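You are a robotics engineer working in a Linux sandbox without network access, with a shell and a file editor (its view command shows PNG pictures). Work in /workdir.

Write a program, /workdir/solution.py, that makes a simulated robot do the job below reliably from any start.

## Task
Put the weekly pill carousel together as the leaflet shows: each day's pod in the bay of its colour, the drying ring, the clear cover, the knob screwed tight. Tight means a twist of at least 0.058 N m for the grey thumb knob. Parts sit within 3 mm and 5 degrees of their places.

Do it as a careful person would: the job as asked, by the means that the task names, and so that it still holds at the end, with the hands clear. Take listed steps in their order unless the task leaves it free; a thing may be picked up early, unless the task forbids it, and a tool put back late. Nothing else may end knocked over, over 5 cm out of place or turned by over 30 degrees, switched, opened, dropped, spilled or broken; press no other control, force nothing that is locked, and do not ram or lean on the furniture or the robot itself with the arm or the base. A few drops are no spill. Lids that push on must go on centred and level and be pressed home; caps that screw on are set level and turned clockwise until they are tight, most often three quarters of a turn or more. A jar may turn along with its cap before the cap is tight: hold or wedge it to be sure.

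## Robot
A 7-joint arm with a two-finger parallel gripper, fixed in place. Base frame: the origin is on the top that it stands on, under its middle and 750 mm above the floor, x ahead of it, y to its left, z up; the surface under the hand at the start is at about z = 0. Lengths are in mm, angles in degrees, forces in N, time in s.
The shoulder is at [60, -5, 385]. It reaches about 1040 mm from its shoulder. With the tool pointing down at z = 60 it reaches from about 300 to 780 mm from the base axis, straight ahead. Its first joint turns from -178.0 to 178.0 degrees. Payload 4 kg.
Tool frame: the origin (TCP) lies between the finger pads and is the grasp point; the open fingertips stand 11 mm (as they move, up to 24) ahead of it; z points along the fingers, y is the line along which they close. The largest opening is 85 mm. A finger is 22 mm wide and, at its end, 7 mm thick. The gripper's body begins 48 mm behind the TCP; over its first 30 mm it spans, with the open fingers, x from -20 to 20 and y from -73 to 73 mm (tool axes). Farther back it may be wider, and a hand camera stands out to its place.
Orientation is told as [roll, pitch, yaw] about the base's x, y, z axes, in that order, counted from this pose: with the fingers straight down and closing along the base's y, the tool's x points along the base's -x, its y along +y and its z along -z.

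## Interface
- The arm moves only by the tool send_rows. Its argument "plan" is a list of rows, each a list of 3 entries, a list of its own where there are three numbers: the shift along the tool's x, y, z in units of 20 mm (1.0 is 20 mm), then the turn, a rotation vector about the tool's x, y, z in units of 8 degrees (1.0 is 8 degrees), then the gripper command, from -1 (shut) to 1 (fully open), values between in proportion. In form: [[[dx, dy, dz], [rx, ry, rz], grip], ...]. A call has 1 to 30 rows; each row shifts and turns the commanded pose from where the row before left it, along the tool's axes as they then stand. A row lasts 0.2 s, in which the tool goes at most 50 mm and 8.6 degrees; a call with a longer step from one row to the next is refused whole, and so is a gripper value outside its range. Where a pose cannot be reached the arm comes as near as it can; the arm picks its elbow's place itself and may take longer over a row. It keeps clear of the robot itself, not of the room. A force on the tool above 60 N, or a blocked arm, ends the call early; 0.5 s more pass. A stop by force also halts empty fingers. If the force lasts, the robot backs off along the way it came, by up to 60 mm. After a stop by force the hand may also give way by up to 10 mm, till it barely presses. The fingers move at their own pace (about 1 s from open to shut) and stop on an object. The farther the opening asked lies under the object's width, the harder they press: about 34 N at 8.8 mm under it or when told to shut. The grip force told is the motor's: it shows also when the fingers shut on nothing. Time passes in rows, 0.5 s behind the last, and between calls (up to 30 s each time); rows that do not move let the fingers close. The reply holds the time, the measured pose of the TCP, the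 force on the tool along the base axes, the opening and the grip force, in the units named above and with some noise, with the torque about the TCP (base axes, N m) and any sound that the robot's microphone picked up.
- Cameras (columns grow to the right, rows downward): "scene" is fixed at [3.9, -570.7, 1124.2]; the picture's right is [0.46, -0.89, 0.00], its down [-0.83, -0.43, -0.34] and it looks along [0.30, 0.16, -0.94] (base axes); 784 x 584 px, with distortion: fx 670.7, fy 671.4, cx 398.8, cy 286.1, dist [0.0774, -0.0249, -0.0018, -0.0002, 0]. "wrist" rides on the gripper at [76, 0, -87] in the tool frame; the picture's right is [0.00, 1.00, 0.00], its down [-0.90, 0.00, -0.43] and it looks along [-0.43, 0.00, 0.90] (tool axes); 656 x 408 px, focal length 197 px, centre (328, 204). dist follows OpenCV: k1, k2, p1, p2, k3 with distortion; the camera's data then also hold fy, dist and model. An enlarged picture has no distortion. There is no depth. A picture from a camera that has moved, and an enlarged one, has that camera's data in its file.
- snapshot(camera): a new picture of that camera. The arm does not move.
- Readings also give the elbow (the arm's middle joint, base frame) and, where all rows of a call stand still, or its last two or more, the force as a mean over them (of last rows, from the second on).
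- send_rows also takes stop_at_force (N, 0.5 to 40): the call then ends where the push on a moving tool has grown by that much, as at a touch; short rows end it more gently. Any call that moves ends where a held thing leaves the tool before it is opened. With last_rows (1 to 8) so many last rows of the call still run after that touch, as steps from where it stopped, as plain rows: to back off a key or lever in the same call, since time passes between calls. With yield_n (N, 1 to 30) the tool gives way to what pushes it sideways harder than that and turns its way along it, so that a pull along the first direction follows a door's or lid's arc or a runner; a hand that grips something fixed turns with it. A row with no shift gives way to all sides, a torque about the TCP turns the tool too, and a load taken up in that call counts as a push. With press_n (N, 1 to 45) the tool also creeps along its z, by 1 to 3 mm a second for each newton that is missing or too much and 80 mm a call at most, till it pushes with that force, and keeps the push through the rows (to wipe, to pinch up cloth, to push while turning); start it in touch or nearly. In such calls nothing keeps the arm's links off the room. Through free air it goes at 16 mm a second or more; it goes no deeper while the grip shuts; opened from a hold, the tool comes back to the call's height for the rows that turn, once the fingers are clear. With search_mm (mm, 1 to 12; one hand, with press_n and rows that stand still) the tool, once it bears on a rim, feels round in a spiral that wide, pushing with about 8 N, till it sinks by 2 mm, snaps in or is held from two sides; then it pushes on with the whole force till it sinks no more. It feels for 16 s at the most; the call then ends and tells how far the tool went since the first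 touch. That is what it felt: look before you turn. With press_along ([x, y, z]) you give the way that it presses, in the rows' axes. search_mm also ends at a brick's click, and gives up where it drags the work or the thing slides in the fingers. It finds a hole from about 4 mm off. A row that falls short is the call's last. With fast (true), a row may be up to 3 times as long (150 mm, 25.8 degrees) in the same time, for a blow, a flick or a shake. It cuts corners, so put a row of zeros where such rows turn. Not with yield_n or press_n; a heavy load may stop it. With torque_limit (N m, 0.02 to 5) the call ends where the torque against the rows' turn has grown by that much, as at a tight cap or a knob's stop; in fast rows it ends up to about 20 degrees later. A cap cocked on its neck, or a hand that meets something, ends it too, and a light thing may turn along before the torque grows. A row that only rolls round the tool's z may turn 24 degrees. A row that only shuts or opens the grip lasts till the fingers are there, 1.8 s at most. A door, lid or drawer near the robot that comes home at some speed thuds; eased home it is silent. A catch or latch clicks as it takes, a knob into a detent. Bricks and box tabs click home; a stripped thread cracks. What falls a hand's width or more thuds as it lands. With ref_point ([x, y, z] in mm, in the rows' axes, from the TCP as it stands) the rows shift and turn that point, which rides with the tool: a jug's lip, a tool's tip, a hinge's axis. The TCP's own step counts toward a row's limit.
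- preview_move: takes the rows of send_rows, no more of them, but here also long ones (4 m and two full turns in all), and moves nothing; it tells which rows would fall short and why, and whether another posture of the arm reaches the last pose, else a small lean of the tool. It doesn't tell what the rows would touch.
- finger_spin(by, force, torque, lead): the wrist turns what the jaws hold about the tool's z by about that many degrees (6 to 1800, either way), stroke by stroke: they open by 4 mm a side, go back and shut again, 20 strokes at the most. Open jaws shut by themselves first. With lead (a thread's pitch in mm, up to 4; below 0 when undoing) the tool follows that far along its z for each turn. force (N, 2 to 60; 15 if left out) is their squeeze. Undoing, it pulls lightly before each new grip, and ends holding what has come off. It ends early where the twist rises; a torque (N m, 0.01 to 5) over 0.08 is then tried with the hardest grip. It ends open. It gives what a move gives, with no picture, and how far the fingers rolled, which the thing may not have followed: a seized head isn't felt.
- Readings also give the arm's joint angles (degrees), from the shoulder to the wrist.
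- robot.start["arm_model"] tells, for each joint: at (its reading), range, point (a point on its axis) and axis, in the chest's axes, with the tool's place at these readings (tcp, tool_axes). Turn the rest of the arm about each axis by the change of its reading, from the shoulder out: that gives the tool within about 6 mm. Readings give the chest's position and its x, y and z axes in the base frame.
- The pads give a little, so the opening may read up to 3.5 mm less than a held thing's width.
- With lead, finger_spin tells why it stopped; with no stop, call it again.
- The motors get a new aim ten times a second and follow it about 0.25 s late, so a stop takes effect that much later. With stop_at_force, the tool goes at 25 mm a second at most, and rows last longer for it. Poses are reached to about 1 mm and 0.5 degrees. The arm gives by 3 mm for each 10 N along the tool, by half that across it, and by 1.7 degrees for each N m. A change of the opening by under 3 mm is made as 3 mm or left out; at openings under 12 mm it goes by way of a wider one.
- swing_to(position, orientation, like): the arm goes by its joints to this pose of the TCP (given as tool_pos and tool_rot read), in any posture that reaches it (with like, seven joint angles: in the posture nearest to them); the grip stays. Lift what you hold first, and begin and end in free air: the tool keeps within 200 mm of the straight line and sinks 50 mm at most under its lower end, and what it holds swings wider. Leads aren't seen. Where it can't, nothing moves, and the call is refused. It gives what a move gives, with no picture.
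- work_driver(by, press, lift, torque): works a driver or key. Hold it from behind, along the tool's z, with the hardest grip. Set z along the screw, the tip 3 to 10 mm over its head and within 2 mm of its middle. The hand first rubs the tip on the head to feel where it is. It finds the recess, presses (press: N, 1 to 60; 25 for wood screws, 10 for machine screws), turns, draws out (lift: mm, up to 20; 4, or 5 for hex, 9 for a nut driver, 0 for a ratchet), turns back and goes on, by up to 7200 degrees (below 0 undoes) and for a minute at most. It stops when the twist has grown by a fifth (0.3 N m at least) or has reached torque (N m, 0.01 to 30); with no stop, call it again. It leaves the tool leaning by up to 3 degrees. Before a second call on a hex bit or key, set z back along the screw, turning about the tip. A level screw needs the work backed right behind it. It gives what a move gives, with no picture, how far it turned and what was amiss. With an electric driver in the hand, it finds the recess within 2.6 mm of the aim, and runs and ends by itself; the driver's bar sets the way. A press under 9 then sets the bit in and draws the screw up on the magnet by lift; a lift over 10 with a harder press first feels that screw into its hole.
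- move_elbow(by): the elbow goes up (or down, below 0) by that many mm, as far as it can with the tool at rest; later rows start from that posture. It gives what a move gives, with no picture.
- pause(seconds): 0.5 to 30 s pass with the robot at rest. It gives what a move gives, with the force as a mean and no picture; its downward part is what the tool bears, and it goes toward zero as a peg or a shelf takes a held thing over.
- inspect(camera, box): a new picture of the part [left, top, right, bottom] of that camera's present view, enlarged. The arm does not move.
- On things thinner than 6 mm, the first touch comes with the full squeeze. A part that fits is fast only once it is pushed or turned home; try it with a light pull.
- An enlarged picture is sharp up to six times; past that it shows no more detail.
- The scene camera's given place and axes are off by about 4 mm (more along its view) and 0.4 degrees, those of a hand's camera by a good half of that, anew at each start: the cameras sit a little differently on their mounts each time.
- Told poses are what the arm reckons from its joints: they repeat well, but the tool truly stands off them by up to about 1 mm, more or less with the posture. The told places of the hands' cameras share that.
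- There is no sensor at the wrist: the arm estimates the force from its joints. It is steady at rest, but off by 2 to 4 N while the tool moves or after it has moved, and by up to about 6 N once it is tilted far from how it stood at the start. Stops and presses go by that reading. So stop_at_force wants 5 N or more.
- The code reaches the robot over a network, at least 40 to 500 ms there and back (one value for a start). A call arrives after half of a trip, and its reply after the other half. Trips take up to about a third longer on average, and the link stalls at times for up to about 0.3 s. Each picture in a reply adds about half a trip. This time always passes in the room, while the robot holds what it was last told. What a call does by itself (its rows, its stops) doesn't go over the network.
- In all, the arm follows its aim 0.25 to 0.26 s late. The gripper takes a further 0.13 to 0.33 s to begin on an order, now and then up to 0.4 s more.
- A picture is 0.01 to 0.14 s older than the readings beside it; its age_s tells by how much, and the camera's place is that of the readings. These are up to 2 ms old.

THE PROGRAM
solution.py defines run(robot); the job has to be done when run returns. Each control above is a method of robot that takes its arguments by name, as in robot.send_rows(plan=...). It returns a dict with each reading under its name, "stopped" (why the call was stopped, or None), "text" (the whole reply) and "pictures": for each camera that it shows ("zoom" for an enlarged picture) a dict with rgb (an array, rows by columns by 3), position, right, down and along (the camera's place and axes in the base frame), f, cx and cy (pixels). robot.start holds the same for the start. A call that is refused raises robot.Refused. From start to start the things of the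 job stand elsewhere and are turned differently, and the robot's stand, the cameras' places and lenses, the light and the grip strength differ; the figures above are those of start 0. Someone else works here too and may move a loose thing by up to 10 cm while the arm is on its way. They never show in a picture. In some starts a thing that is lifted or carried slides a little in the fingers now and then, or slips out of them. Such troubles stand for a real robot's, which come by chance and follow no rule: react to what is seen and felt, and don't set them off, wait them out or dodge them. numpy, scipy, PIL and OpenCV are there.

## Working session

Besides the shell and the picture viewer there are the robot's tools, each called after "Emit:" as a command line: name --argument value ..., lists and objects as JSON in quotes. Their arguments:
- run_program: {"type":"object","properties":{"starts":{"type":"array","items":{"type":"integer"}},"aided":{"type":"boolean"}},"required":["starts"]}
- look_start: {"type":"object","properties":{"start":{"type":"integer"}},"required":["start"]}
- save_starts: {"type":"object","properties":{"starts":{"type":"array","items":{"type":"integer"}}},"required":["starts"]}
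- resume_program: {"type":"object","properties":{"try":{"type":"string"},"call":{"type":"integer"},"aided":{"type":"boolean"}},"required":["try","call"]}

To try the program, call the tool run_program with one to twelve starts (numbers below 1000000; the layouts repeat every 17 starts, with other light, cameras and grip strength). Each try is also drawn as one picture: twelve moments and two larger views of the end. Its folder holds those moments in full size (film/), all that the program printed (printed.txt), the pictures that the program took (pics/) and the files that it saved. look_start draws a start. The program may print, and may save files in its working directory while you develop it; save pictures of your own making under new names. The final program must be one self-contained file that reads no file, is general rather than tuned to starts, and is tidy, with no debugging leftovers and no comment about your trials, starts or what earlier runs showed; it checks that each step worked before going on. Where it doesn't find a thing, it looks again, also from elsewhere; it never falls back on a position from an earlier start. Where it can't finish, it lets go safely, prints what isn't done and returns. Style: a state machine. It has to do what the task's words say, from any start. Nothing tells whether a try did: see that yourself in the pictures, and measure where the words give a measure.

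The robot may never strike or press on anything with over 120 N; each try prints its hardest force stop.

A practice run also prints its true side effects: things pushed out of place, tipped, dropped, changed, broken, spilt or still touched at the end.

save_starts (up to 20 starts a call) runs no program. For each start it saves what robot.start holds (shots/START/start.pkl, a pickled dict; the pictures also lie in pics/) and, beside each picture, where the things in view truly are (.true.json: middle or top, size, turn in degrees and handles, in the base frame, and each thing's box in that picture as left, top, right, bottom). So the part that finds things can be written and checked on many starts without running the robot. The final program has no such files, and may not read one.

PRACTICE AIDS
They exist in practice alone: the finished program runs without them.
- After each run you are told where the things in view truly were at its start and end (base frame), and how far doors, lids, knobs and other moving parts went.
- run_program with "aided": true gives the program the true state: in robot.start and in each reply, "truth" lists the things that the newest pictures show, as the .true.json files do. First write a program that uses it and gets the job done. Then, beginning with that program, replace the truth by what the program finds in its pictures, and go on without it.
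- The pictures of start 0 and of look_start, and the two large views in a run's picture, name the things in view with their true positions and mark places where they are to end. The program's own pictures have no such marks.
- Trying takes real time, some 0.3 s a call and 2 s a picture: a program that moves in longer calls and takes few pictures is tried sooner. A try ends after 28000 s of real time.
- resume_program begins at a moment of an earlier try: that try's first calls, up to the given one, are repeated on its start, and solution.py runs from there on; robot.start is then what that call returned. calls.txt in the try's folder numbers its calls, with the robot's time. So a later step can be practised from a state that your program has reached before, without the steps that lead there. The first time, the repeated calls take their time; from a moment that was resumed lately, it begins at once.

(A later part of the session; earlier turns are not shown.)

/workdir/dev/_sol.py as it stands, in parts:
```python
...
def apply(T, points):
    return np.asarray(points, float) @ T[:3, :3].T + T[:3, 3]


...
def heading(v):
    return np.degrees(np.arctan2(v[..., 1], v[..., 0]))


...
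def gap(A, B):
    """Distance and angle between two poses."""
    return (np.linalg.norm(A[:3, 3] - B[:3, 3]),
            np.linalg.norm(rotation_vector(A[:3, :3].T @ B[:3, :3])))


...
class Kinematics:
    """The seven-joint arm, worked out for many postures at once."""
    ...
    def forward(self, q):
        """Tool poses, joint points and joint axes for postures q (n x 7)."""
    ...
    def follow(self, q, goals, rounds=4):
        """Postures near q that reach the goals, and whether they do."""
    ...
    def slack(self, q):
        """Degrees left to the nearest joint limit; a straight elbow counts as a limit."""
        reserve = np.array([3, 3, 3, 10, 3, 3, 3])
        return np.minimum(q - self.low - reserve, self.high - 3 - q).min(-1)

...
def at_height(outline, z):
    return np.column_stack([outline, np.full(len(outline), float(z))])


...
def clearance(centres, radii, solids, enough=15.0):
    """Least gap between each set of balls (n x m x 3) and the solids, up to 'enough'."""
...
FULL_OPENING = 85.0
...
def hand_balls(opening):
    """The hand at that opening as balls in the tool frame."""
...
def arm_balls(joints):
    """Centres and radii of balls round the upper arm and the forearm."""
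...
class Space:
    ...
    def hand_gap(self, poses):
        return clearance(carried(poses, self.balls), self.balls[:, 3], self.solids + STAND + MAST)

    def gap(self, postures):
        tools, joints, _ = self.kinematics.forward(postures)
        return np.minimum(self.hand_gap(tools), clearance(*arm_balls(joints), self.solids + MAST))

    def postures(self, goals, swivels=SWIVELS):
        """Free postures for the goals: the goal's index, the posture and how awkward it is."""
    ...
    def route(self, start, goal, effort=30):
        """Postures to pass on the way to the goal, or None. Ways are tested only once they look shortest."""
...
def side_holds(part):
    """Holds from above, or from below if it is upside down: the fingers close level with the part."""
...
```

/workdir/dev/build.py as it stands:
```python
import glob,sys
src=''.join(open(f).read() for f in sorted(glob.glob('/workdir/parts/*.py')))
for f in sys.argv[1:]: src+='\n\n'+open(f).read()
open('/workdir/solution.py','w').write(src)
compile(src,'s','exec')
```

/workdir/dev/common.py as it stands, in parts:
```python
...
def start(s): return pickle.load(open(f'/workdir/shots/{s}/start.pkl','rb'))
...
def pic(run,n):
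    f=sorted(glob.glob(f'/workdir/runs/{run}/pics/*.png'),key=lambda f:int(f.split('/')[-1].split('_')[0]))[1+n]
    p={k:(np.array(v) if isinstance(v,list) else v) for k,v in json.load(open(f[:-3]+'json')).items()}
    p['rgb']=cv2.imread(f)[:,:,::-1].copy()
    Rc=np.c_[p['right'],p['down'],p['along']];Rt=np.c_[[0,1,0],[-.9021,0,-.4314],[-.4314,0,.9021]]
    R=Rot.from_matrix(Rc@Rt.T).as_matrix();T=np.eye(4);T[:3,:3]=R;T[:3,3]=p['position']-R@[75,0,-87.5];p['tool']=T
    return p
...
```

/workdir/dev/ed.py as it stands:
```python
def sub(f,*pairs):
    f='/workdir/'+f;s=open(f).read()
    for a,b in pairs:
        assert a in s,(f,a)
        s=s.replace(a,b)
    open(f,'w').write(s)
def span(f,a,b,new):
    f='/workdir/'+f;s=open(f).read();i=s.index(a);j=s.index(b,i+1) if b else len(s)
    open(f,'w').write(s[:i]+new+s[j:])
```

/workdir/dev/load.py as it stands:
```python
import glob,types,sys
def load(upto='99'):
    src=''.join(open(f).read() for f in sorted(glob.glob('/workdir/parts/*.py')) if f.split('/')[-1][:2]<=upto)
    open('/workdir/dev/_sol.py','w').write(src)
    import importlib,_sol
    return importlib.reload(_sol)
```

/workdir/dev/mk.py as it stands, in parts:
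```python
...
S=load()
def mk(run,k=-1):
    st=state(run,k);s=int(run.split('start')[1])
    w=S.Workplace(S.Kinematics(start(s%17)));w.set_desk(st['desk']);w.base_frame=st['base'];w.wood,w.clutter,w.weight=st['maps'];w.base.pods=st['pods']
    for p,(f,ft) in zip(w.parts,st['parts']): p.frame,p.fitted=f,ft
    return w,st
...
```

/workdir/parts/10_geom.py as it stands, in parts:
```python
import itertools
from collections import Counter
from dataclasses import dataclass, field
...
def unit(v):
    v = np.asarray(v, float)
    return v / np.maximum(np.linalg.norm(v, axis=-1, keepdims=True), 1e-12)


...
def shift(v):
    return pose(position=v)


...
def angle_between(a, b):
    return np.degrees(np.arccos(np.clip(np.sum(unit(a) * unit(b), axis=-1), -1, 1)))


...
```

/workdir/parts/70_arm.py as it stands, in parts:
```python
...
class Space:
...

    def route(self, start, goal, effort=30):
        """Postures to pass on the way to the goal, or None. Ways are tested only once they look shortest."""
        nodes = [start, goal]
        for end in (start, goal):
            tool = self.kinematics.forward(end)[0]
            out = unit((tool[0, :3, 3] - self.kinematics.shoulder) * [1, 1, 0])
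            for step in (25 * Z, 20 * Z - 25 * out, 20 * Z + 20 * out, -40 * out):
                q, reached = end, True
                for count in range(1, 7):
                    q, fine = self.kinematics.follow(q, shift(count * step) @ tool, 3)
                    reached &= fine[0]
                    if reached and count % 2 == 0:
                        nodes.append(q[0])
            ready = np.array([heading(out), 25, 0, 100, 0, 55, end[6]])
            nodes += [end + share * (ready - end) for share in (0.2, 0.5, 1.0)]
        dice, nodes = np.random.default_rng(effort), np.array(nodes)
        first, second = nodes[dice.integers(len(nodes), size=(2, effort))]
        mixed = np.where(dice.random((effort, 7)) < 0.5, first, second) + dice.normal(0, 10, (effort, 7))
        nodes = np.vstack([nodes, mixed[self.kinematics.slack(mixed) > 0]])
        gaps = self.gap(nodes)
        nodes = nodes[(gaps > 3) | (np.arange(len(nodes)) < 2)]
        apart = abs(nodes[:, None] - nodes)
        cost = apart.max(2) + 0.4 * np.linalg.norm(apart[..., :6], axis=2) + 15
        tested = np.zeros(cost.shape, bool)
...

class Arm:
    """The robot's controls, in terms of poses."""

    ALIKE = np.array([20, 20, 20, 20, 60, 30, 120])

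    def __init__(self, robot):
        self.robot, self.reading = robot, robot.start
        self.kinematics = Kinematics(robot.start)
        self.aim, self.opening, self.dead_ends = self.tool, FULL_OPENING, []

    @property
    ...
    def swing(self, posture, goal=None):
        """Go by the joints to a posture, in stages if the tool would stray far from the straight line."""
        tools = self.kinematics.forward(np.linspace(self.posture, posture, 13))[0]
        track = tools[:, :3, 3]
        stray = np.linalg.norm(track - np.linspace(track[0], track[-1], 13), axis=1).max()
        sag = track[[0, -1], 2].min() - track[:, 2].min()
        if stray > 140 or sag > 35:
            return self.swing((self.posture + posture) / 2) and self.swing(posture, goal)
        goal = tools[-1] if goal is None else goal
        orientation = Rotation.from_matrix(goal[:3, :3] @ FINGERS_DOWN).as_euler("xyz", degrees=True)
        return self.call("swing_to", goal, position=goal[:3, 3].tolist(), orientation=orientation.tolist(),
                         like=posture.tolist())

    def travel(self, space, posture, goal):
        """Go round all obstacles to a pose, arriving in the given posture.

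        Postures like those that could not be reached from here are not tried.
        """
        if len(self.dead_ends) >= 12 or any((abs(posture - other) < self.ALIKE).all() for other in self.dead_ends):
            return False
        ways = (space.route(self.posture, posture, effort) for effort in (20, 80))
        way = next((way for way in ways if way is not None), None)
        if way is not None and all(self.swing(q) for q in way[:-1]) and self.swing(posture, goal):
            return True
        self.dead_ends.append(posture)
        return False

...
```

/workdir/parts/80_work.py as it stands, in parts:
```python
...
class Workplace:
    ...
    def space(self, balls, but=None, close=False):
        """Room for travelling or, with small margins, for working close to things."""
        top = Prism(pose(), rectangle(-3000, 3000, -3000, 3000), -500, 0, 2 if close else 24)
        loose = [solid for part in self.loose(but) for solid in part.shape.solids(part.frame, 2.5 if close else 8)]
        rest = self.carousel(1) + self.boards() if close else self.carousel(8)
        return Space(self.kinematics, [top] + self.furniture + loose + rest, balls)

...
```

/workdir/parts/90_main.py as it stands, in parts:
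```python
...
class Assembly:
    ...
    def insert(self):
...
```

View /workdir/runs/024_start2017/film.png

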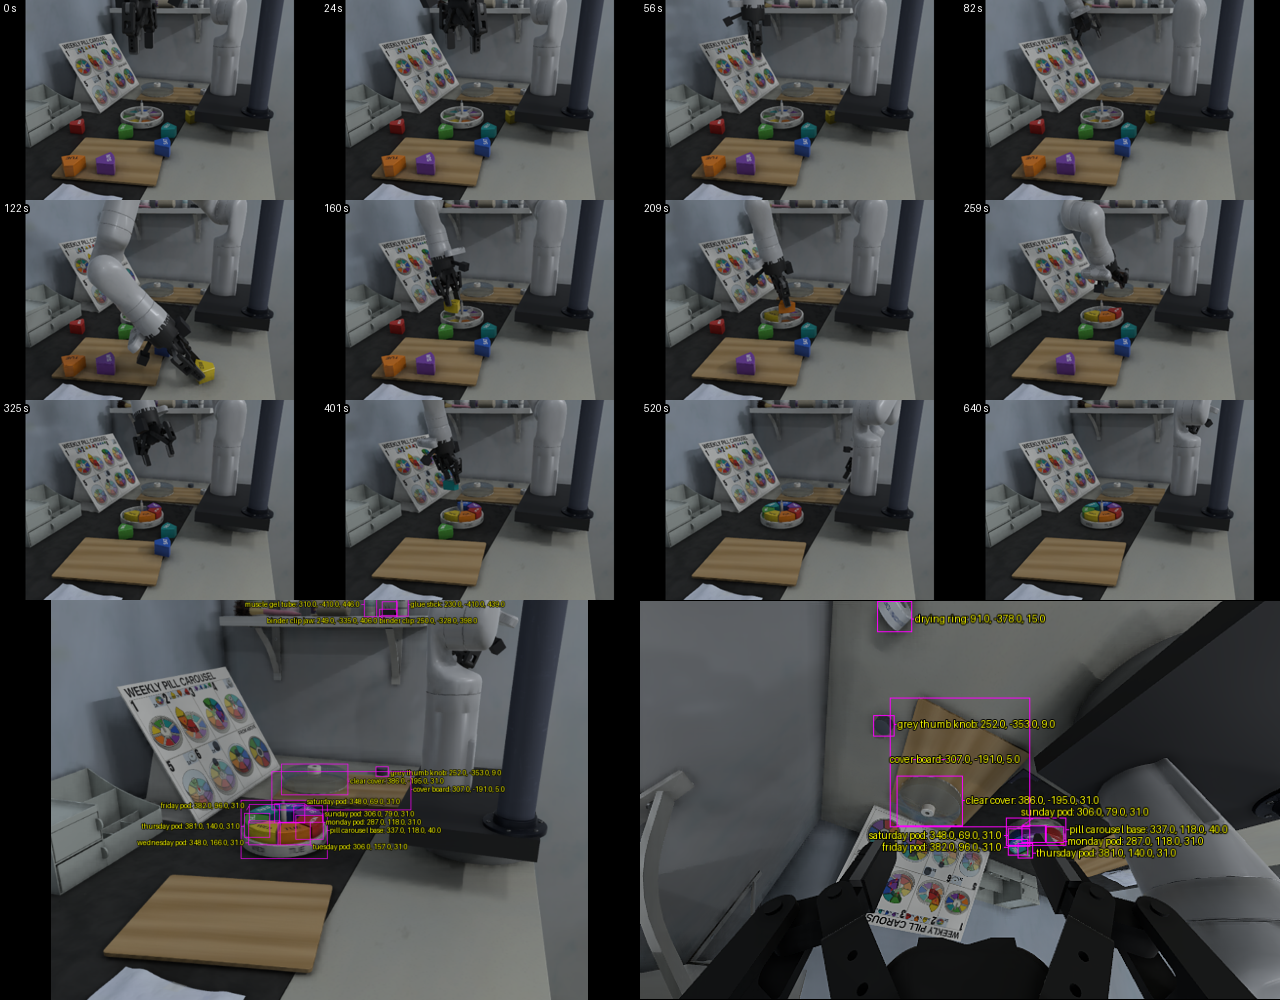

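```bash
cd /workdir; cat dev/t17.py; cat dev/mk.py; cat dev/x_log.py; ls runs | tail -80 | tr '\n' ' '
```

```text
from mk import *
w,st=mk('021_start113');p=pic('021_start113',209);T=p['tool'];print(T)
sp=w.space(S.hand_balls(85))
i,q,a=sp.postures(T[None],[0,35,-35,75,-75]);print(q,a,sp.gap(q))
print(w.kinematics.low,w.kinematics.high)
g=np.array([-112.8,43.1,0.1,127.3,-32.1,32.7,153.]);print(sp.gap(g))
for s in q:
    for e in (20,80):
        t=time.time();r=sp.route(s,g,e);print(e,None if r is None else len(r),time.time()-t)
print(sp.gap(np.linspace(q[0],g,20)))
from load import load
from common import *
import time
S=load()
def mk(run,k=-1):
    st=state(run,k);s=int(run.split('start')[1])
    w=S.Workplace(S.Kinematics(start(s%17)));w.set_desk(st['desk']);w.base_frame=st['base'];w.wood,w.clutter,w.weight=st['maps'];w.base.pods=st['pods']
    for p,(f,ft) in zip(w.parts,st['parts']): p.frame,p.fitted=f,ft
    return w,st
def lie(p,up,xy,yaw,z=0):
    sh=p.shape;up=S.unit(up);d=((sh.middle-sh.corners)@up).max()
    p.frame=S.pose(S.turn(S.Z,yaw)@S.align(up,S.Z),[*xy,d+z])@S.shift(-sh.middle)
Q0=np.array([10,30,0,90,0,60,0.])
import pickle,time,traceback,functools
np.set_printoptions(precision=1,suppress=True,linewidth=200)
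_log=open('log.txt','w');_T={};_A=[None]
def P(*a): print(*a,file=_log,flush=True)
def _tn(part): return {'the drying ring':'drying ring','the cover':'clear cover','the knob':'grey thumb knob'}.get(part.name,part.name.lower().replace("'s",""))
def _err(part,f):
    t=_T.get(_tn(part));c=apply(f,part.shape.height/2*Z);s=f"c{c} yaw{heading(f[:3,0]):.0f} tilt{angle_between(f[:3,2],Z):.1f}"
    return s+(f" ERR{c-t['centre']} tyaw{t['yaw']} ttilt{t['tilt']}" if t else '')
def _wrap(cls,name,after):
    f=getattr(cls,name)
    @functools.wraps(f)
    def g(s,*a,**k):
        r=f(s,*a,**k);m=after(s,r,*a,**k)
        if m: P('   ',m)
        return r
    setattr(cls,name,g)
_Q=[];_fit=fit;_settle=settle
def settle(*a,**k):
    n=len(_Q);r=_settle(*a,**k);del _Q[n:];_Q.append(r[1]);return r
def fit(*a,**k):
    r=_fit(*a,**k);_Q.append(r[1] if len(a)<4 or a[3][-1]!=10 else support(a[0],r[0],a[2],.8));return r
def _q():
    s=f"q{max(_Q,default=0):.2f}/{len(_Q)} pic{_N[0]}";_Q.clear();return s
_N=[0]
_wrap(Eyes,'examine',lambda s,r,w,p,parts,*a,**k:f"examine {p} -> {r[1].name+' '+_err(r[1],r[3]) if r[1] else None} {r[2]:.2f} {_q()}")
_wrap(Eyes,'measure',lambda s,r,p:f"measure {r} {_err(p,p.frame) if p.frame is not None else ''} {_q()}")
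_wrap(Eyes,'confirm',lambda s,r,p,*a:f"confirm {r} {_q()}")
_wrap(Eyes,'in_hand',lambda s,r,w:f"in_hand {r} {_err(s.work.hold.part,s.arm.tool@inverse(s.work.hold.tool))} hold{s.work.hold.tool[:3,3]} {angle_between(s.work.hold.tool[:3,2],-Z):.1f} {_q()}")
_wrap(Eyes,'sight_base',lambda s,r,*a,**k:f"base {None if r[1] is None else (r[1][:3,3],round(float(heading(r[1][:3,0]))+90,1))} {_q()}"+(f" true{_T['pill carousel base']['centre'][:2]}{_T['pill carousel base']['yaw']}" if 'pill carousel base' in _T else ''))
_wrap(Eyes,'calibrate',lambda s,r,*a:f"calibrate {r} {s.mount[:3,3]} {rotation_vector(s.mount[:3,:3])*10}/10 white{s.white*100}")
_wrap(Eyes,'locate_desk',lambda s,r,*a:f"desk {r} {s.work.desk[:2,3]} {heading(s.work.desk[:3,0]):.1f} {_q()}")
_wrap(Workplace,'seated',lambda s,r,p,f,*a:None if np.linalg.norm((f-s.base_frame@p.seat)[:3,3])>25 else f"seated {r} {apply(inverse(s.base_frame@p.seat)@f,p.shape.middle)-p.shape.middle} {rotation_vector((inverse(s.base_frame@p.seat)@f)[:3,:3])} {_q()} {_T.get(_tn(p),{}).get('centre')} {_T.get(_tn(p),{}).get('tilt')}")
_wrap(Arm,'travel',lambda s,r,sp,q,g:None if r else f"TRAVEL FAILED to {g[:3,3]} {q}")
class _R:
    def __init__(s,r): s.r=r;s.start=r.start;s.Refused=r.Refused;s.n=0
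    def __getattr__(s,n):
        def f(**k):
            s.n+=1
            try: r=getattr(s.r,n)(**k)
            except s.Refused as e: P('    REFUSED',n,e);raise
            _T.update({t['name']:t for t in r.get('truth') or []})
            if r.get('pictures'): _N[0]+=1
            if n not in('snapshot','inspect') and (r['stopped'] or n not in('swing_to','send_rows') or len(k)>1 and n=='send_rows' or 'sound' in r['text'] or 'heard' in r['text']):
                P(f"    #{s.n} {n} { {a:b for a,b in k.items() if a not in('plan','like','orientation')} } pos{r['tool_pos']} F{r['contact_force']} M{r['torque']} w{r['width']} STOP {'None' if 'twist' in (r['stopped'] or '') else r['stopped']}",*( [r.get('fingers rolled')] if n=='finger_spin' else [l for l in r['text'].split('\n') if 'sound' in l or 'heard' in l]))
            return r
        return f
def _state(name):
    f=getattr(Assembly,name)
    @functools.wraps(f)
    def g(s):
        P(f"[{s.arm.reading['clock']:.0f}s cpu{time.process_time():.0f} #{s.arm.robot.n}] {name} {s.part.name if s.part else ''} w{s.arm.width} f{s.arm.reading['finger_force']}")
        r=f(s)
        if name=='approach' and s.visit: P(f"    hold w{s.planned_hold.width} asm{s.planned_hold.for_assembly} tilt{angle_between(s.planned_hold.tool[:3,2],-Z):.0f} open{s.visit.opening} cost{s.visit.cost:.0f} q{s.visit.posture.round()}")
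        if name in('next_part','find_parts') :
            w=s.work;pickle.dump(dict(fallen=[p.fallen for p in w.parts],desk=w.desk,base=w.base_frame,mount=s.eyes.mount,white=s.eyes.white,maps=(w.wood,w.clutter,w.weight),pods=w.base.pods,parts=[(p.frame,p.fitted) for p in w.parts]),open(f'state{s.arm.robot.n}.pkl','wb'))
        return r
    setattr(Assembly,name,g)
import inspect as _i
for _n,_f in list(vars(Assembly).items()):
    if callable(_f) and len(_i.signature(_f).parameters)==1 and _n not in('run','lower_and_let_go','centre_on_knob','let_go'): _state(_n)
_run=run
def run(robot):
    try: _run(_R(robot))
    except Exception: P(traceback.format_exc());print('CRASH')
002_start0 003_start1 004_start8 006_start0 006_start11 006_start12 006_start13 006_start5 006_start9 007_start34 007_start35 007_start36 007_start37 007_start38 007_start39 007_start40 007_start41 007_start42 008_start44 008_start45 008_start48 008_start49 008_start50 008_start54 009_start42 010_start42 010_start46 011_start42 011_start46 012_start52 012_start8 013_start42 013_start46 013_start52 013_start8 014_start46 015_start46 016_start46 017_start46 018_start46 019_start46 020_start102 020_start104 020_start105 020_start106 021_start107 021_start108 021_start109 021_start111 021_start112 021_start113 021_start115 021_start116 021_start117 021_start118 021_start121 022_start119 022_start120 022_start126 022_start127 022_start130 022_start131 022_start138 023_start137 023_start141 023_start143 024_start2006 024_start2008 024_start2009 024_start2010 024_start2012 024_start2015 024_start2016 024_start2017 024_start2019 024_start2020 024_start2021 024_start2022 
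```

```bash
cd /workdir; sed -n 355,386p runs/024_start2017/calls.txt; python3 - <<'E'
import pickle
s=pickle.load(open('/workdir/shots/11/start.pkl','rb'))
print(s['arm_model'])
E
```

```text
355 463.2 s snapshot
356 463.3 s inspect
357 463.5 s inspect
358 464.8 s send_rows
359 468.4 s swing_to
360 468.5 s snapshot
361 468.8 s inspect
362 469.6 s inspect
363 484.7 s swing_to
364 487.4 s swing_to
365 490.3 s swing_to
366 493.1 s swing_to
367 493.1 s snapshot
368 493.5 s inspect
369 496.9 s send_rows
370 503.7 s send_rows
371 510.2 s send_rows
372 517.3 s send_rows
373 520.1 s swing_to
374 520.2 s snapshot
375 520.3 s inspect
376 523.1 s send_rows
377 523.1 s snapshot
378 523.2 s inspect
379 525.3 s send_rows
380 527.7 s send_rows
381 527.7 s snapshot
382 527.8 s inspect
383 560.8 s send_rows
384 562.2 s send_rows
385 563.9 s send_rows
386 565.7 s send_rows
{'at': [-23.25, 41.42, -53.81, 88.87, 35.31, 67.88, 142.6], 'range': [[-175.0, 175.0], [-126.0, 126.0], [-175.0, 175.0], [2.0, 145.0], [-175.0, 175.0], [-117.0, 117.0], [-175.0, 175.0]], 'point': [[60.0, 0.0, -128.3], [57.9, -4.9, 0.0], [183.2, -65.7, 157.8], [309.0, -115.7, 319.0], [460.7, 6.3, 244.1], [538.6, 65.9, 204.3], [538.9, 65.9, 36.8]], 'axis': [[0.0, 0.0, 1.0], [0.3947, 0.9188, 0.0], [-0.6078, 0.2611, -0.7499], [-0.323, 0.7814, 0.5339], [-0.7373, -0.5615, 0.3758], [-0.6066, 0.795, -0.0022], [-0.002, 0.0012, 1.0]], 'slides': [False, False, False, False, False, False, False], 'tcp': [539.2, 65.7, -105.2], 'tool_axes': [[-1.0, 0.001, -0.002], [0.001, 1.0, -0.0012], [0.002, -0.0012, -1.0]]}
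```

```bash
cd /workdir/dev; cat > t18.py <<'E'
from mk import *
import itertools
w,st=mk('024_start2017')
print(st['desk'][:3,3], S.apply(st['desk'],S.at_height(S.SHELF,0)))
sp=w.space(S.hand_balls(85))
k=w.kinematics;print(k.upper,k.fore,k.hand)
res=[]
for q2,q4,q6,q7 in itertools.product(range(-60,50,10),range(20,143,20),range(-100,110,25),(0,90,170)):
    q=np.array([[a,q2,0,q4,0,q6,q7] for a in np.arange(-120,20,10.)])
    g=sp.gap(q).min()
    if g>0: res.append((q2,q4,q6,q7,g))
from collections import defaultdict
d=defaultdict(list)
for r in res: d[r[:2]].append(r[2:4])
for kk,v in d.items():
    c=S.Counter(a for a,b in v);print(kk,dict(c))
E
time python3 t18.py
```

```text
[664.23 270.41   0.  ] [[ 159.68 -280.      0.  ]
 [ 159.83 -460.      0.  ]
 [ 754.83 -459.52    0.  ]
 [ 754.68 -279.52    0.  ]]
420.77832562553164 314.3384058327522 309.50059069271833
(10, 20) {-100: 3, -75: 3, -50: 3, -25: 3, 0: 3}
(10, 40) {-100: 3, -75: 3, -50: 3}
(10, 60) {-100: 3, -75: 2}
(20, 20) {-100: 3, -75: 3, -50: 3}
real	0m3.246s
user	0m3.318s
sys	0m0.048s
```

```bash
cd /workdir/dev; cat > t19.py <<'E'
from mk import *
w,st=mk('024_start2017')
sp=w.space(S.hand_balls(85))
Q=[]
for n in (211,214):
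    T=pic('024_start2017',n)['tool']
    i,q,a=sp.postures(T[None],[0,35,-35,75,-75]);print(T[:3,3],q,a,sp.gap(q));Q.append(q)
for s in Q[0]:
  for g in Q[1]:
    for e in (20,80):
        t=time.time();r=sp.route(s,g,e);print(e,None if r is None else r,round(time.time()-t,1))
E
time python3 t19.py
```

```text
[ 198.46 -201.64  116.36] [[ -29.94   39.44    0.07  135.08   45.98   28.53  114.49]
 [ -29.81   39.46    0.08  135.17 -134.02  -28.45  -65.66]
 [   4.58   49.1    49.21  136.41  -33.98   24.01 -160.59]
 [   4.64   49.18   49.18  136.3   145.98  -24.08   19.33]
 [  19.28   75.67   83.64  136.85  -65.83   56.92 -122.22]
 [  19.26   75.71   83.6   136.71  114.17  -56.97   57.67]] [18.44 36.32 37.52 59.61 65.21 74.46] [15. 15. 15. 15. 15. 15.]
[ 109.58 -278.02  118.84] [[-101.9    40.29    0.03  127.09  -37.11   34.2  -153.57]
 [-101.8    40.31    0.04  126.98  142.88  -34.26   26.32]
 [-134.02   52.19  -46.59  125.87   27.95   30.64  139.86]
 [-133.93   52.14  -46.63  125.92 -152.1   -30.59  -40.23]
 [-147.01   78.78  -79.78  125.46   65.05   59.7   101.08]
 [-146.97   78.73  -79.8   125.58 -114.94  -59.63  -79.07]] [ 7.42 28.58 23.09 47.92 50.51 60.49] [15. 15. 15. 15. 15. 15.]
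20 None 0.6
80 None 2.6
20 None 0.6
80 None 3.2
20 None 0.3
80 [[ -24.06   24.72  -58.61  137.02   41.59   32.93  118.1 ]
 [-117.45    6.87  -44.41  139.69   46.13   67.62  149.18]
 [-134.02   52.19  -46.59  125.87   27.95   30.64  139.86]] 2.6
20 None 0.9
80 None 7.4
20 None 0.4
80 None 4.3
20 None 0.9
80 None 12.5
20 None 0.6
80 None 1.7
20 None 1.2
80 None 5.4
20 None 0.7
80 None 5.9
20 None 0.3
80 None 3.7
20 None 1.2
80 None 11.1
20 None 0.3
80 None 5.8
20 None 0.5
80 None 5.1
20 None 1.3
80 None 10.3
20 None 0.9
80 None 12.1
20 None 0.9
80 None 12.2
20 None 2.7
80 None 10.4
20 None 2.8
80 None 16.3
20 None 1.8
80 None 9.3
20 None 0.4
80 None 6.5
20 None 0.9
80 None 13.3
20 None 1.5
80 None 15.9
20 None 2.7
80 None 18.7
20 None 3.9
80 None 25.3
20 None 0.5
80 None 4.1
20 None 1.2
80 None 9.2
20 None 1.5
80 None 15.8
20 None 1.7
80 None 17.7
20 None 2.4
80 None 16.9
20 None 3.2
80 None 18.5
20 None 1.3
80 None 10.7
20 None 0.4
80 None 4.9
20 None 1.3
80 None 22.8
20 None 1.6
80 None 18.1
20 None 2.6
80 None 11.2
20 None 3.5
80 None 34.1
real	7m35.727s
user	7m25.845s
sys	0m8.586s
```

```bash
cd /workdir/dev; cat > t18.py <<'E'
from mk import *
import itertools
w,st=mk('024_start2017')
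sp=w.space(S.hand_balls(85))
res=[]
for q2,q3,q4,q5,q6 in itertools.product((0,5,10,15,20),(-90,-60,-30,0,30,60,90),(138,141.5),(-45,0,45),(30,45,60)):
    gs=[]
    for q7 in (-135,-90,-45,0,45,90,135,170):
        q=np.array([[0,q2,q3,q4,q5,q6,q7]],float)
        T=w.kinematics.forward(q)[0][0];h=S.heading(T[:3,3]-w.kinematics.shoulder)
        q=np.repeat(q,16,0);q[:,0]=np.linspace(-110,-10,16)-h
        gs.append(sp.gap(q).min())
    if max(gs)>0: print(q2,q3,q4,q5,q6,round(h),np.round(gs),T[:3,3].round())
E
time python3 t18.py | head -80
```

```text
5 -30 141.5 45 60 -24 [  4. -15. -15.   1.   4.   4.   4.   2.] [266. -93. 302.]
5 0 141.5 0 30 0 [  5.   2. -23. -25. -24.   1.   5.   3.] [289.   1. 233.]
5 0 141.5 0 45 1 [  4.  -0.   5.   5.   5.  -0.   5. -21.] [208.   1. 238.]
5 30 141.5 0 30 -31 [  2.  -2. -25. -31. -32.  -4.   2.  -4.] [ 263. -121.  235.]
5 30 141.5 0 45 -31 [  2.   2.   2.   2.   2.   2.   2. -15.] [193. -81. 240.]
5 60 141.5 -45 60 -8 [  1.   0.  -7. -15. -31. -29.  -7. -15.] [301. -35. 299.]
10 -60 138 45 60 12 [  1. -23. -25.  -9.   1.   3.   3.  -1.] [286.  50. 289.]
10 -60 141.5 45 60 7 [15. -9. -8. 14. 15.  3.  7. 15.] [270.  24. 282.]
10 -30 141.5 45 45 -7 [ -2. -28. -23. -12.   6.   1.   4.   6.] [293. -29. 249.]
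10 -30 141.5 45 60 -25 [ 15. -14.  -9.   8.  15.   9.  13.  11.] [258. -93. 284.]
15 -60 141.5 45 45 27 [  2. -14. -14. -11.  12.  12.  12.  12.] [256. 100. 236.]
15 -60 141.5 45 60 7 [14. -8.  2. 14. 14.  0.  6. 14.] [260.  24. 264.]
15 -30 141.5 45 60 -26 [11. -9. -5. 10. 12.  5. 12. 12.] [249. -93. 267.]
15 90 141.5 -45 60 -41 [ -4.  -6.   1. -10. -26. -34. -10.  -9.] [ 239. -156.  270.]
20 -90 141.5 45 60 43 [ 7. -4.  2.  7.  7. -2.  1.  7.] [204. 132. 264.]
20 -60 141.5 45 30 46 [-11. -35. -34. -36.  -6.   2.   2.   2.] [233. 180. 212.]
20 -60 141.5 45 45 29 [  3. -15. -16.  -7.   3.   3.   3.   3.] [242. 100. 219.]
20 -60 141.5 45 60 7 [ 3.  2.  1.  3.  3. -3.  3.  3.] [249.  24. 247.]
20 -30 141.5 45 60 -28 [ 5. -3. -4.  5.  5.  0.  5.  5.] [238. -93. 251.]
20 0 141.5 45 60 -59 [  0. -14.  -7.   0.   0.   0.   0.   0.] [ 173. -188.  275.]
20 90 141.5 -45 60 -43 [  1.  -4.   1. -13. -27. -28. -10.   1.] [ 228. -156.  255.]
real	0m9.355s
user	0m9.467s
sys	0m0.052s
```

```bash
cd /workdir/dev; cat ed.py | head -30; python3 - <<'E'
from ed import *
sub('70_arm.py',
("""            nodes += [end + share * (ready - end) for share in (0.2, 0.5, 1.0)]
""","""            folded = np.array([heading(out), 12, -60, 141, 45, 60, 45])
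            nodes += [end + share * (hub - end) for hub in (ready, folded) for share in (0.2, 0.5, 1.0)]
"""))
E
cd ..; python3 dev/build.py; cd dev; cat > t19.py <<'E'
from mk import *
w,st=mk('024_start2017')
sp=w.space(S.hand_balls(85))
Q=[]
for n in (211,214):
    T=pic('024_start2017',n)['tool']
    i,q,a=sp.postures(T[None],[0,35,-35,75,-75]);Q.append(q)
for s in Q[0][:4]:
  for g in Q[1][:4]:
    for e in (20,80):
        t=time.time();r=sp.route(s,g,e);print(e,None if r is None else len(r),round(time.time()-t,1),end=' | ')
        if r is not None: break
  print()
E
time python3 t19.py
```

```text
def sub(f,*pairs):
    f='/workdir/'+f;s=open(f).read()
    for a,b in pairs:
        assert a in s,(f,a)
        s=s.replace(a,b)
    open(f,'w').write(s)
def span(f,a,b,new):
    f='/workdir/'+f;s=open(f).read();i=s.index(a);j=s.index(b,i+1) if b else len(s)
    open(f,'w').write(s[:i]+new+s[j:])
20 None 0.5 | 80 None 2.4 | 20 None 0.6 | 80 None 3.2 | 20 None 0.4 | 80 3 2.7 | 20 None 0.9 | 80 None 7.4 | 
20 None 0.7 | 80 None 2.0 | 20 None 1.5 | 80 None 5.7 | 20 None 0.8 | 80 None 5.8 | 20 None 0.3 | 80 None 3.4 | 
20 None 0.5 | 80 None 4.2 | 20 None 1.1 | 80 None 8.6 | 20 None 0.8 | 80 None 9.6 | 20 None 0.9 | 80 None 9.6 | 
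20 None 1.3 | 80 None 7.4 | 20 None 0.4 | 80 None 5.6 | 20 None 0.9 | 80 None 11.1 | 20 None 1.4 | 80 None 12.4 | Traceback (most recent call last):
  File "<stdin>", line 2, in <module>
  File "/workdir/dev/ed.py", line 2, in sub
    f='/workdir/'+f;s=open(f).read()
                      ~~~~^^^
FileNotFoundError: [Errno 2] No such file or directory: '/workdir/70_arm.py'

real	1m54.550s
user	1m49.899s
sys	0m4.756s
```

```bash
cd /workdir/dev; python3 - <<'E'
from ed import *
sub('parts/70_arm.py',
("""            nodes += [end + share * (ready - end) for share in (0.2, 0.5, 1.0)]
""","""            folded = np.array([heading(out), 12, -60, 141, 45, 60, 45])
            nodes += [end + share * (hub - end) for hub in (ready, folded) for share in (0.2, 0.5, 1.0)]
"""))
E
cd ..; python3 dev/build.py; cd dev; time python3 t19.py
```

```text
20 None 0.9 | 80 None 2.2 | 20 None 1.1 | 80 None 3.2 | 20 None 0.9 | 80 None 4.4 | 20 None 2.1 | 80 None 7.1 | 
20 None 1.0 | 80 None 2.7 | 20 None 1.4 | 80 None 4.7 | 20 None 1.3 | 80 None 6.3 | 20 None 1.1 | 80 None 4.2 | 
20 None 0.8 | 80 None 3.2 | 20 None 1.5 | 80 None 6.0 | 20 None 1.5 | 80 None 8.3 | 20 None 1.9 | 80 None 10.2 | 
20 None 2.0 | 80 None 5.9 | 20 None 1.0 | 80 None 4.3 | 20 None 1.5 | 80 None 10.4 | 20 None 2.5 | 80 None 13.9 | 
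real	1m59.914s
user	1m56.509s
sys	0m3.555s
```

```bash
cd /workdir/dev; cat > t20.py <<'E'
from mk import *
w,st=mk('024_start2017')
sp=w.space(S.hand_balls(85))
s=np.array([ -29.94,39.44,0.07,135.08,45.98,28.53,114.49]);g=np.array([-101.9,40.29,0.03,127.09,-37.11,34.2,-153.57])
def h(q): return S.heading(w.kinematics.forward(q)[0][0,:3,3]-w.kinematics.shoulder)
fs=np.array([h(s),12,-60,141,45,60,45]);fg=np.array([h(g),12,-60,141,45,60,45])
print(h(s),h(g))
for a,b in ((s,fs),(fs,fg),(fg,g)):
    q=np.linspace(a,b,12);T,J,_=w.kinematics.forward(q)
    print(sp.hand_gap(T).round(),S.clearance(*S.arm_balls(J),sp.solids+S.MAST).round())
print(w.kinematics.forward(g)[1][0].round(),w.kinematics.forward(s)[1][0].round())
E
python3 t20.py
```

```text
-55.48780993522171 -79.86223906343106
[15. 15. 15. 15. 15. 15. 15. 15. 15. 15. 15. 15.] [15. 15. 15. 15. 15. 15. 15. 15. 15. 15. 15. 15.]
[15. 15. 15. 15. 15. 15. 15. 15. 15. 15. 15. 15.] [15. 15. 15. 15. 15. 15. 15. 15. 15. 15. 15. 15.]
[ 15.  15.  15.  15.   4. -20. -43. -42. -16.  13.  15.  15.] [ 15.  15.  15.  13. -18. -45. -68. -44. -13.  15.  15.  15.]
[[  60.   -0.  256.]
 [  55.    1.  385.]
 [  20. -131.  545.]
 [  -1. -265.  706.]
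 [  -5. -311.  502.]
 [  -9. -334.  399.]
 [  55. -304.  247.]] [[  60.   -0.  256.]
 [  57.   -5.  385.]
 [ 170.  -77.  547.]
 [ 289. -138.  710.]
 [ 309. -143.  502.]
 [ 318. -148.  397.]
 [ 253. -177.  245.]]
```

```bash
cd /workdir/dev; python3 - <<'E'
from mk import *
w,st=mk('024_start2017')
J=w.kinematics.forward(np.array([0,12,-60,141,45,60,45.]))[1][0];print(S.heading(J[5]-w.kinematics.shoulder),J.round())
from ed import *
sub('parts/70_arm.py',
("""            tool = self.kinematics.forward(end)[0]
""","""            tool, joints, _ = self.kinematics.forward(end)
"""),
("""            folded = np.array([heading(out), 12, -60, 141, 45, 60, 45])
""","""            bearing = heading(joints[0, Kinematics.WRIST] - self.kinematics.shoulder)
            folded = np.array([max(bearing - 52, -170), 12, -60, 141, 45, 60, 45])
"""))
E
cd ..; python3 dev/build.py; cd dev; time python3 t19.py
```

```text
53.561338062688876 [[ 60.  -0. 256.]
 [ 60.  -5. 385.]
 [104. -12. 590.]
 [142.  -9. 797.]
 [167. 108. 627.]
 [182. 166. 539.]
 [229.  91. 396.]]
20 None 0.8 | 80 None 2.3 | 20 None 0.9 | 80 None 3.8 | 20 None 0.8 | 80 None 4.1 | 20 None 1.8 | 80 None 7.4 | 
20 None 1.1 | 80 None 2.9 | 20 None 1.5 | 80 None 5.5 | 20 None 1.4 | 80 None 7.8 | 20 None 0.9 | 80 None 4.3 | 
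20 None 0.7 | 80 None 3.2 | 20 None 1.6 | 80 None 6.6 | 20 None 1.3 | 80 None 8.1 | 20 None 1.8 | 80 None 10.7 | 
20 None 2.0 | 80 None 6.5 | 20 None 0.9 | 80 None 4.2 | 20 None 1.6 | 80 None 10.2 | 20 None 2.2 | 80 None 12.1 | 
real	2m1.649s
user	1m57.586s
sys	0m4.223s
```

```bash
cd /workdir/dev; cat > t20.py <<'E'
from mk import *
w,st=mk('024_start2017')
sp=w.space(S.hand_balls(85))
s=np.array([ -29.94,39.44,0.07,135.08,45.98,28.53,114.49])
def h(q): return S.heading(w.kinematics.forward(q)[1][0,5]-w.kinematics.shoulder)-52
for g in np.array([[-101.9,40.29,0.03,127.09,-37.11,34.2,-153.57],[-134.02,52.19,-46.59,125.87,27.95,30.64,139.86]]):
  fs=np.array([h(s),12,-60,141,45,60,45]);fg=np.array([h(g),12,-60,141,45,60,45])
  print(h(s),h(g))
  for a,b in ((s,fs),(fs,fg),(fg,g)):
    q=np.linspace(a,b,12);T,J,_=w.kinematics.forward(q)
    print(sp.hand_gap(T).round(),S.clearance(*S.arm_balls(J),sp.solids).round(),S.clearance(*S.arm_balls(J),S.MAST).round())
E
python3 t20.py
```

```text
-81.79044125676513 -153.73828309729933
[15. 15. 15. 15. 15. 15. 15. 15. 15. 15. 15. 15.] [15. 15. 15. 15. 15. 15. 15. 15. 15. 15. 15. 15.] [15. 15. 15. 15. 15. 15. 15. 15. 15. 15. 15. 15.]
[15. 15. 15. 15. 15. 15. 15. 15. 15. 15. 15. 15.] [15. 15. 15. 15. 15. 15. 14. 15. 15. 15. 15. 15.] [ 15.  15.  15.  15.  15.  15.  15.  15.  10.   2.  -7. -16.]
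[15. 15. 15. 15. 15. 15. 15. 15. 15. 15. 15. 15.] [15. 15. 15. 15. 15. 15. 15. 15. 15. 15. 15. 15.] [-16.  -1.  15.  15.  15.  15.  15.  15.  15.  15.  15.  15.]
-81.79044125676513 -153.7602004204866
[15. 15. 15. 15. 15. 15. 15. 15. 15. 15. 15. 15.] [15. 15. 15. 15. 15. 15. 15. 15. 15. 15. 15. 15.] [15. 15. 15. 15. 15. 15. 15. 15. 15. 15. 15. 15.]
[15. 15. 15. 15. 15. 15. 15. 15. 15. 15. 15. 15.] [15. 15. 15. 15. 15. 15. 14. 15. 15. 15. 15. 15.] [ 15.  15.  15.  15.  15.  15.  15.  15.  10.   2.  -7. -16.]
[15. 15. 15. 15. 15. 15. 15. 15. 15. 15. 15. 15.] [15. 15. 15. 15. 15. 15. 15. 15. 15. 15. 15. 15.] [-16.  -4.  12.  15.  15.  15.  15.  15.  15.  15.  15.  15.]
```

```bash
cd /workdir/dev; python3 - <<'E'
from ed import *
sub('parts/70_arm.py',
("max(bearing - 52, -170), 12, -60","max(bearing - 52, -145), 16, -60"))
E
cd ..; python3 dev/build.py; cd dev; time python3 t19.py
```

```text
20 3 0.8 | 20 4 0.9 | 20 None 0.7 | 80 None 3.9 | 20 None 1.9 | 80 4 7.4 | 
20 3 1.1 | 20 4 1.3 | 20 3 0.8 | 20 None 1.0 | 80 None 5.0 | 
20 None 0.7 | 80 3 3.1 | 20 4 1.3 | 20 3 1.2 | 20 None 1.7 | 80 4 10.2 | 
20 None 2.1 | 80 3 6.1 | 20 4 1.0 | 20 3 1.5 | 20 None 2.4 | 80 4 12.1 | 
real	1m8.582s
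user	1m6.469s
sys	0m2.238s
```

```bash
cd /workdir/dev; python3 - <<'E'
from ed import *
span('parts/70_arm.py','    def route(self','class Arm:','''    def waypoints(self, ends, extra):
        """Postures that lead away from the ends, and that many random blends of them."""
        nodes = list(ends)
        for end in ends:
            tool, joints, _ = self.kinematics.forward(end)
            out = unit((tool[0, :3, 3] - self.kinematics.shoulder) * [1, 1, 0])
            for step in (25 * Z, 20 * Z - 25 * out, 20 * Z + 20 * out, -40 * out):
                q, reached = end, True
                for count in range(1, 7):
                    q, fine = self.kinematics.follow(q, shift(count * step) @ tool, 3)
                    reached &= fine[0]
                    if reached and count % 2 == 0:
                        nodes.append(q[0])
            bearing = heading(joints[0, Kinematics.WRIST] - self.kinematics.shoulder)
            ready = np.array([heading(out), 25, 0, 100, 0, 55, end[6]])
            folded = np.array([max(bearing - 52, -145), 16, -60, 141, 45, 60, 45])
            nodes += [end + share * (hub - end) for hub in (ready, folded) for share in (0.2, 0.5, 1.0)]
        dice, nodes = np.random.default_rng(extra), np.array(nodes)
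        first, second = nodes[dice.integers(len(nodes), size=(2, extra))]
        mixed = np.where(dice.random((extra, 7)) < 0.5, first, second) + dice.normal(0, 10, (extra, 7))
        return np.vstack([nodes[len(ends):], mixed[self.kinematics.slack(mixed) > 0]])

    def route(self, start, goal, waypoints):
        """The waypoints to pass on the way to the goal, or None. Ways are tested only once they look shortest."""
        nodes = np.vstack([start, goal, waypoints])
        gaps = self.gap(nodes)
        nodes = nodes[(gaps > 3) | (np.arange(len(nodes)) < 2)]
        apart = abs(nodes[:, None] - nodes)
        cost = apart.max(2) + 0.4 * np.linalg.norm(apart[..., :6], axis=2) + 15
        tested = np.zeros(cost.shape, bool)
        for _ in range(7 * len(nodes)):
            before = dijkstra(cost, indices=0, return_predecessors=True)[1]
            path = [1]
            while path[0] > 0:
                path.insert(0, before[path[0]])
            if path[0] < 0:
                return None
            untested = [leg for leg in zip(path, path[1:]) if not tested[leg]]
            if not untested:
                return nodes[path[1:]]
            for a, b in untested:
                count = int(apart[a, b] @ [14, 14, 9, 10, 5, 6, 2] / 14) + 3
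                needed = np.zeros(count) if a else np.minimum(0, gaps[0] - 1 + np.arange(count))
                tested[a, b] = tested[b, a] = True
                if (self.gap(np.linspace(nodes[a], nodes[b], count)) < needed).any():
                    cost[a, b] = cost[b, a] = np.inf
        return None


''')
sub('parts/70_arm.py',
("""        self.aim, self.opening, self.dead_ends = self.tool, FULL_OPENING, []
""","""        self.aim, self.opening = self.tool, FULL_OPENING
        self.trail, self.dead_ends = deque([self.posture], 16), []
"""),
("""        goal = tools[-1] if goal is None else goal
""","""        goal = tools[-1] if goal is None else goal
        self.trail.append(posture)
"""),
("""    def travel(self, space, posture, goal):""","""    def ways(self, space, posture):
        \"\"\"Attempts at a route: a quick one, back the way that the arm came, a thorough one.\"\"\"
        ends = self.posture, posture
        yield space.route(*ends, space.waypoints(ends, 20))
        yield space.route(*ends, self.trail)
        yield space.route(*ends, np.vstack([space.waypoints(ends, 70), self.trail]))

    def travel(self, space, posture, goal):"""),
("""        ways = (space.route(self.posture, posture, effort) for effort in (20, 80))
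        way = next((way for way in ways if way is not None), None)
""","""        way = next((way for way in self.ways(space, posture) if way is not None), None)
"""))
sub('parts/10_geom.py',("from collections import Counter","from collections import Counter, deque"))
E
cd ..; python3 dev/build.py; cd dev; cat > t19.py <<'E'
from mk import *
w,st=mk('024_start2017')
h=[h for h in S.side_holds(w.ring) if abs(S.angle_between(h.tool[:3,2],-S.Z)-30)<1][0]
for balls in (S.hand_balls(85),h.balls()):
  sp=w.space(balls,w.ring)
  Q=[]
  for n in (211,214):
    T=pic('024_start2017',n)['tool']
    i,q,a=sp.postures(T[None],[0,35,-35,75,-75]);Q.append(q)
  Q[0]=np.array([[-14., 46.2,-27.5,110.9,0.5,50.7,139.6],[5.7,42.1,1.7,111.7,-22.,54.4,163.2],[39.4,42.4,-1.8,111.3,-158.1,-54.6,16.7]])
  for s in list(Q[1][:3])+[np.array([-116.,44,-23,130,-15,29,146])]:
    for g in Q[0][:4]:
      for e in (20,70):
        t=time.time();r=sp.route(s,g,sp.waypoints((s,g),e));print(e,None if r is None else len(r),round(time.time()-t,1),end=' | ')
        if r is not None: break
    print()
E
time python3 t19.py
```

```text
20 None 3.5 | 70 None 4.6 | 20 None 3.6 | 70 None 5.2 | 20 None 6.1 | 70 None 10.2 | 
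20 None 5.8 | 70 None 7.8 | 20 None 6.1 | 70 None 8.2 | 20 None 7.8 | 70 None 11.2 | 
20 None 2.4 | 70 None 3.8 | 20 None 3.2 | 70 None 4.6 | 20 None 6.1 | 70 None 10.7 | 
20 3 1.4 | 20 3 1.5 | 20 3 2.5 | 
20 None 2.9 | 70 None 4.1 | 20 None 3.1 | 70 None 4.1 | 20 None 5.2 | 70 None 9.4 | 
20 None 6.5 | 70 None 7.6 | 20 None 6.3 | 70 None 8.3 | 20 None 8.5 | 70 None 11.9 | 
20 None 2.5 | 70 None 4.1 | 20 None 3.6 | 70 None 5.6 | 20 None 9.1 | 70 None 14.2 | 
20 3 1.6 | 20 3 2.0 | 20 3 3.5 | 
real	4m1.038s
user	3m52.422s
sys	0m5.440s
```

```bash
cd /workdir/dev; python3 - <<'E'
from ed import *
sub('parts/70_arm.py',
("""        tested = np.zeros(cost.shape, bool)
""","""        tested, doubt = np.zeros(cost.shape, bool), np.zeros(len(nodes))
"""),
("""            before = dijkstra(cost, indices=0, return_predecessors=True)[1]
""","""            before = dijkstra(cost + ~tested * (doubt[:, None] + doubt), indices=0, return_predecessors=True)[1]
"""),
("""                    cost[a, b] = cost[b, a] = np.inf
""","""                    cost[a, b] = cost[b, a] = np.inf
                    doubt[[a, b]] += 20
"""))
E
cd ..; python3 dev/build.py; cd dev; sed -i 's/for balls in (S.hand_balls(85),h.balls())/for balls in (h.balls(),)/' t19.py; time python3 t19.py
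```

```text
20 None 4.0 | 70 None 4.9 | 20 None 4.4 | 70 None 5.2 | 20 None 6.6 | 70 None 12.3 | 
20 None 7.5 | 70 None 7.8 | 20 None 7.6 | 70 None 9.4 | 20 None 11.0 | 70 None 13.5 | 
20 None 3.2 | 70 None 4.2 | 20 None 4.0 | 70 None 6.8 | 20 None 8.2 | 70 None 16.8 | 
20 3 1.9 | 20 3 2.2 | 20 6 4.7 | 
real	2m26.789s
user	2m22.458s
sys	0m4.487s
```

```bash
cd /workdir/dev; cat > t20.py <<'E'
from mk import *
w,st=mk('024_start2017')
sp=w.space(S.hand_balls(85))
s=np.array([5.7,42.1,1.7,111.7,-22.,54.4,163.2])
def h(q): return max(-145,S.heading(w.kinematics.forward(q)[1][0,5]-w.kinematics.shoulder)-52)
for g in np.array([[-101.9,40.29,0.03,127.09,-37.11,34.2,-153.57],[-134.02,52.19,-46.59,125.87,27.95,30.64,139.86]]):
  fs=np.array([h(s),16,-60,141,45,60,45]);fg=np.array([h(g),16,-60,141,45,60,45])
  print(h(s),h(g))
  for a,b in ((s,fs),(fs,fg),(fg,g)):
    q=np.linspace(a,b,12);T,J,_=w.kinematics.forward(q)
    print(sp.hand_gap(T).round(),S.clearance(*S.arm_balls(J),sp.solids).round(),S.clearance(*S.arm_balls(J),S.MAST).round())
E
python3 t20.py
```

```text
-47.32974813563009 -145
[15. 15. 15. 15. 15. 15. 15. 15. 15. 15. 15. 15.] [15. 15. 15. 15. 15. 15. 15. 15. 15. 15. 15. 15.] [15. 15. 15. 15. 15. 15. 15. 15. 15. 15. 15. 15.]
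[15. 15. 15. 15. 15. 15. 15. 15. 15. 15. 15. 15.] [15. 15. 15. 15. 15. 15. 15. 15.  7. 10. 15. 15.] [15. 15. 15. 15. 15. 15. 15. 15. 15. 15. 15.  9.]
[15. 15. 15. 15. 15. 15. 15. 15. 15. 15. 15. 15.] [15. 15. 15. 15. 15. 15. 15. 15. 15. 15. 15. 15.] [ 9. 15. 15. 15. 15. 15. 15. 15. 15. 15. 15. 15.]
-47.32974813563009 -145
[15. 15. 15. 15. 15. 15. 15. 15. 15. 15. 15. 15.] [15. 15. 15. 15. 15. 15. 15. 15. 15. 15. 15. 15.] [15. 15. 15. 15. 15. 15. 15. 15. 15. 15. 15. 15.]
[15. 15. 15. 15. 15. 15. 15. 15. 15. 15. 15. 15.] [15. 15. 15. 15. 15. 15. 15. 15.  7. 10. 15. 15.] [15. 15. 15. 15. 15. 15. 15. 15. 15. 15. 15.  9.]
[15. 15. 15. 15. 15. 15. 15. 15. 15. 15. 15. 15.] [15. 15. 15. 15. 15. 15. 15. 15. 15. 15. 15. 15.] [ 9. 15. 15. 15. 15. 15. 15. 15. 15. 15. 15. 15.]
```

```bash
cd /workdir/dev; cat > t21.py <<'E'
from mk import *
w,st=mk('024_start2017')
sp=w.space(S.hand_balls(85))
g=np.array([5.7,42.1,1.7,111.7,-22.,54.4,163.2])
s=np.array([-101.9,40.29,0.03,127.09,-37.11,34.2,-153.57])
W=sp.waypoints((s,g),0)
print(np.c_[W,sp.gap(W)].round())
print(sp.route(s,g,W))
E
python3 t21.py; cat load.py; grep -n "doubt" ../solution.py
```

```text
[[ -99.   32.    3.  126.  -33.   43. -160.   15.]
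 [ -98.   25.    6.  124.  -28.   52. -165.   15.]
 [ -96.   18.    7.  120.  -25.   60. -171.   -0.]
 [-104.   31.    2.  135.  -34.   36. -153.   15.]
 [-107.   21.    5.  141.  -29.   41. -153.   12.]
 [ -97.   36.    4.  120.  -33.   45. -162.    8.]
 [ -94.   34.    6.  111.  -30.   54. -170.  -32.]
 [-111.   39.   -4.  140.  -41.   24. -142.   15.]
 [ -97.   37.    0.  122.  -30.   38. -154.   15.]
 [ -91.   33.    0.  114.  -19.   45. -154.  -21.]
 [ -80.   25.    0.  100.    0.   55. -154.  -55.]
 [-111.   35.  -12.  130.  -21.   39. -114.   15.]
 [-123.   28.  -30.  134.    4.   47.  -54.   15.]
 [-145.   16.  -60.  141.   45.   60.   45.    9.]
 [   6.   36.    2.  110.  -20.   62.  160.   15.]
 [   7.   30.    3.  108.  -19.   69.  158.   15.]
 [   7.   25.    3.  105.  -18.   77.  155.   15.]
 [   4.   33.    2.  120.  -21.   55.  164.   15.]
 [   2.   24.    4.  126.  -18.   58.  165.   15.]
 [  -0.   14.    5.  131.  -15.   64.  166.   15.]
 [   8.   40.    2.  103.  -21.   64.  158.   15.]
 [   9.   40.    3.   93.  -20.   74.  154.   15.]
 [  10.   40.    3.   82.  -20.   83.  150.   15.]
 [   2.   38.    1.  126.  -22.   45.  170.   15.]
 [   9.   39.    1.  109.  -18.   55.  163.   15.]
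 [  14.   34.    1.  106.  -11.   55.  163.   15.]
 [  22.   25.    0.  100.    0.   55.  163.   15.]
 [  -5.   37.  -11.  118.   -9.   56.  140.   15.]
 [ -21.   29.  -29.  126.   12.   57.  104.   15.]
 [ -47.   16.  -60.  141.   45.   60.   45.   15.]]
[[-145.     16.    -60.    141.     45.     60.     45.  ]
 [ -47.33   16.    -60.    141.     45.     60.     45.  ]
 [   5.7    42.1     1.7   111.7   -22.     54.4   163.2 ]]
import glob,types,sys
def load(upto='99'):
    src=''.join(open(f).read() for f in sorted(glob.glob('/workdir/parts/*.py')) if f.split('/')[-1][:2]<=upto)
    open('/workdir/dev/_sol.py','w').write(src)
    import importlib,_sol
    return importlib.reload(_sol)
1013:        tested, doubt = np.zeros(cost.shape, bool), np.zeros(len(nodes))
1015:            before = dijkstra(cost + ~tested * (doubt[:, None] + doubt), indices=0, return_predecessors=True)[1]
1030:                    doubt[[a, b]] += 20
```

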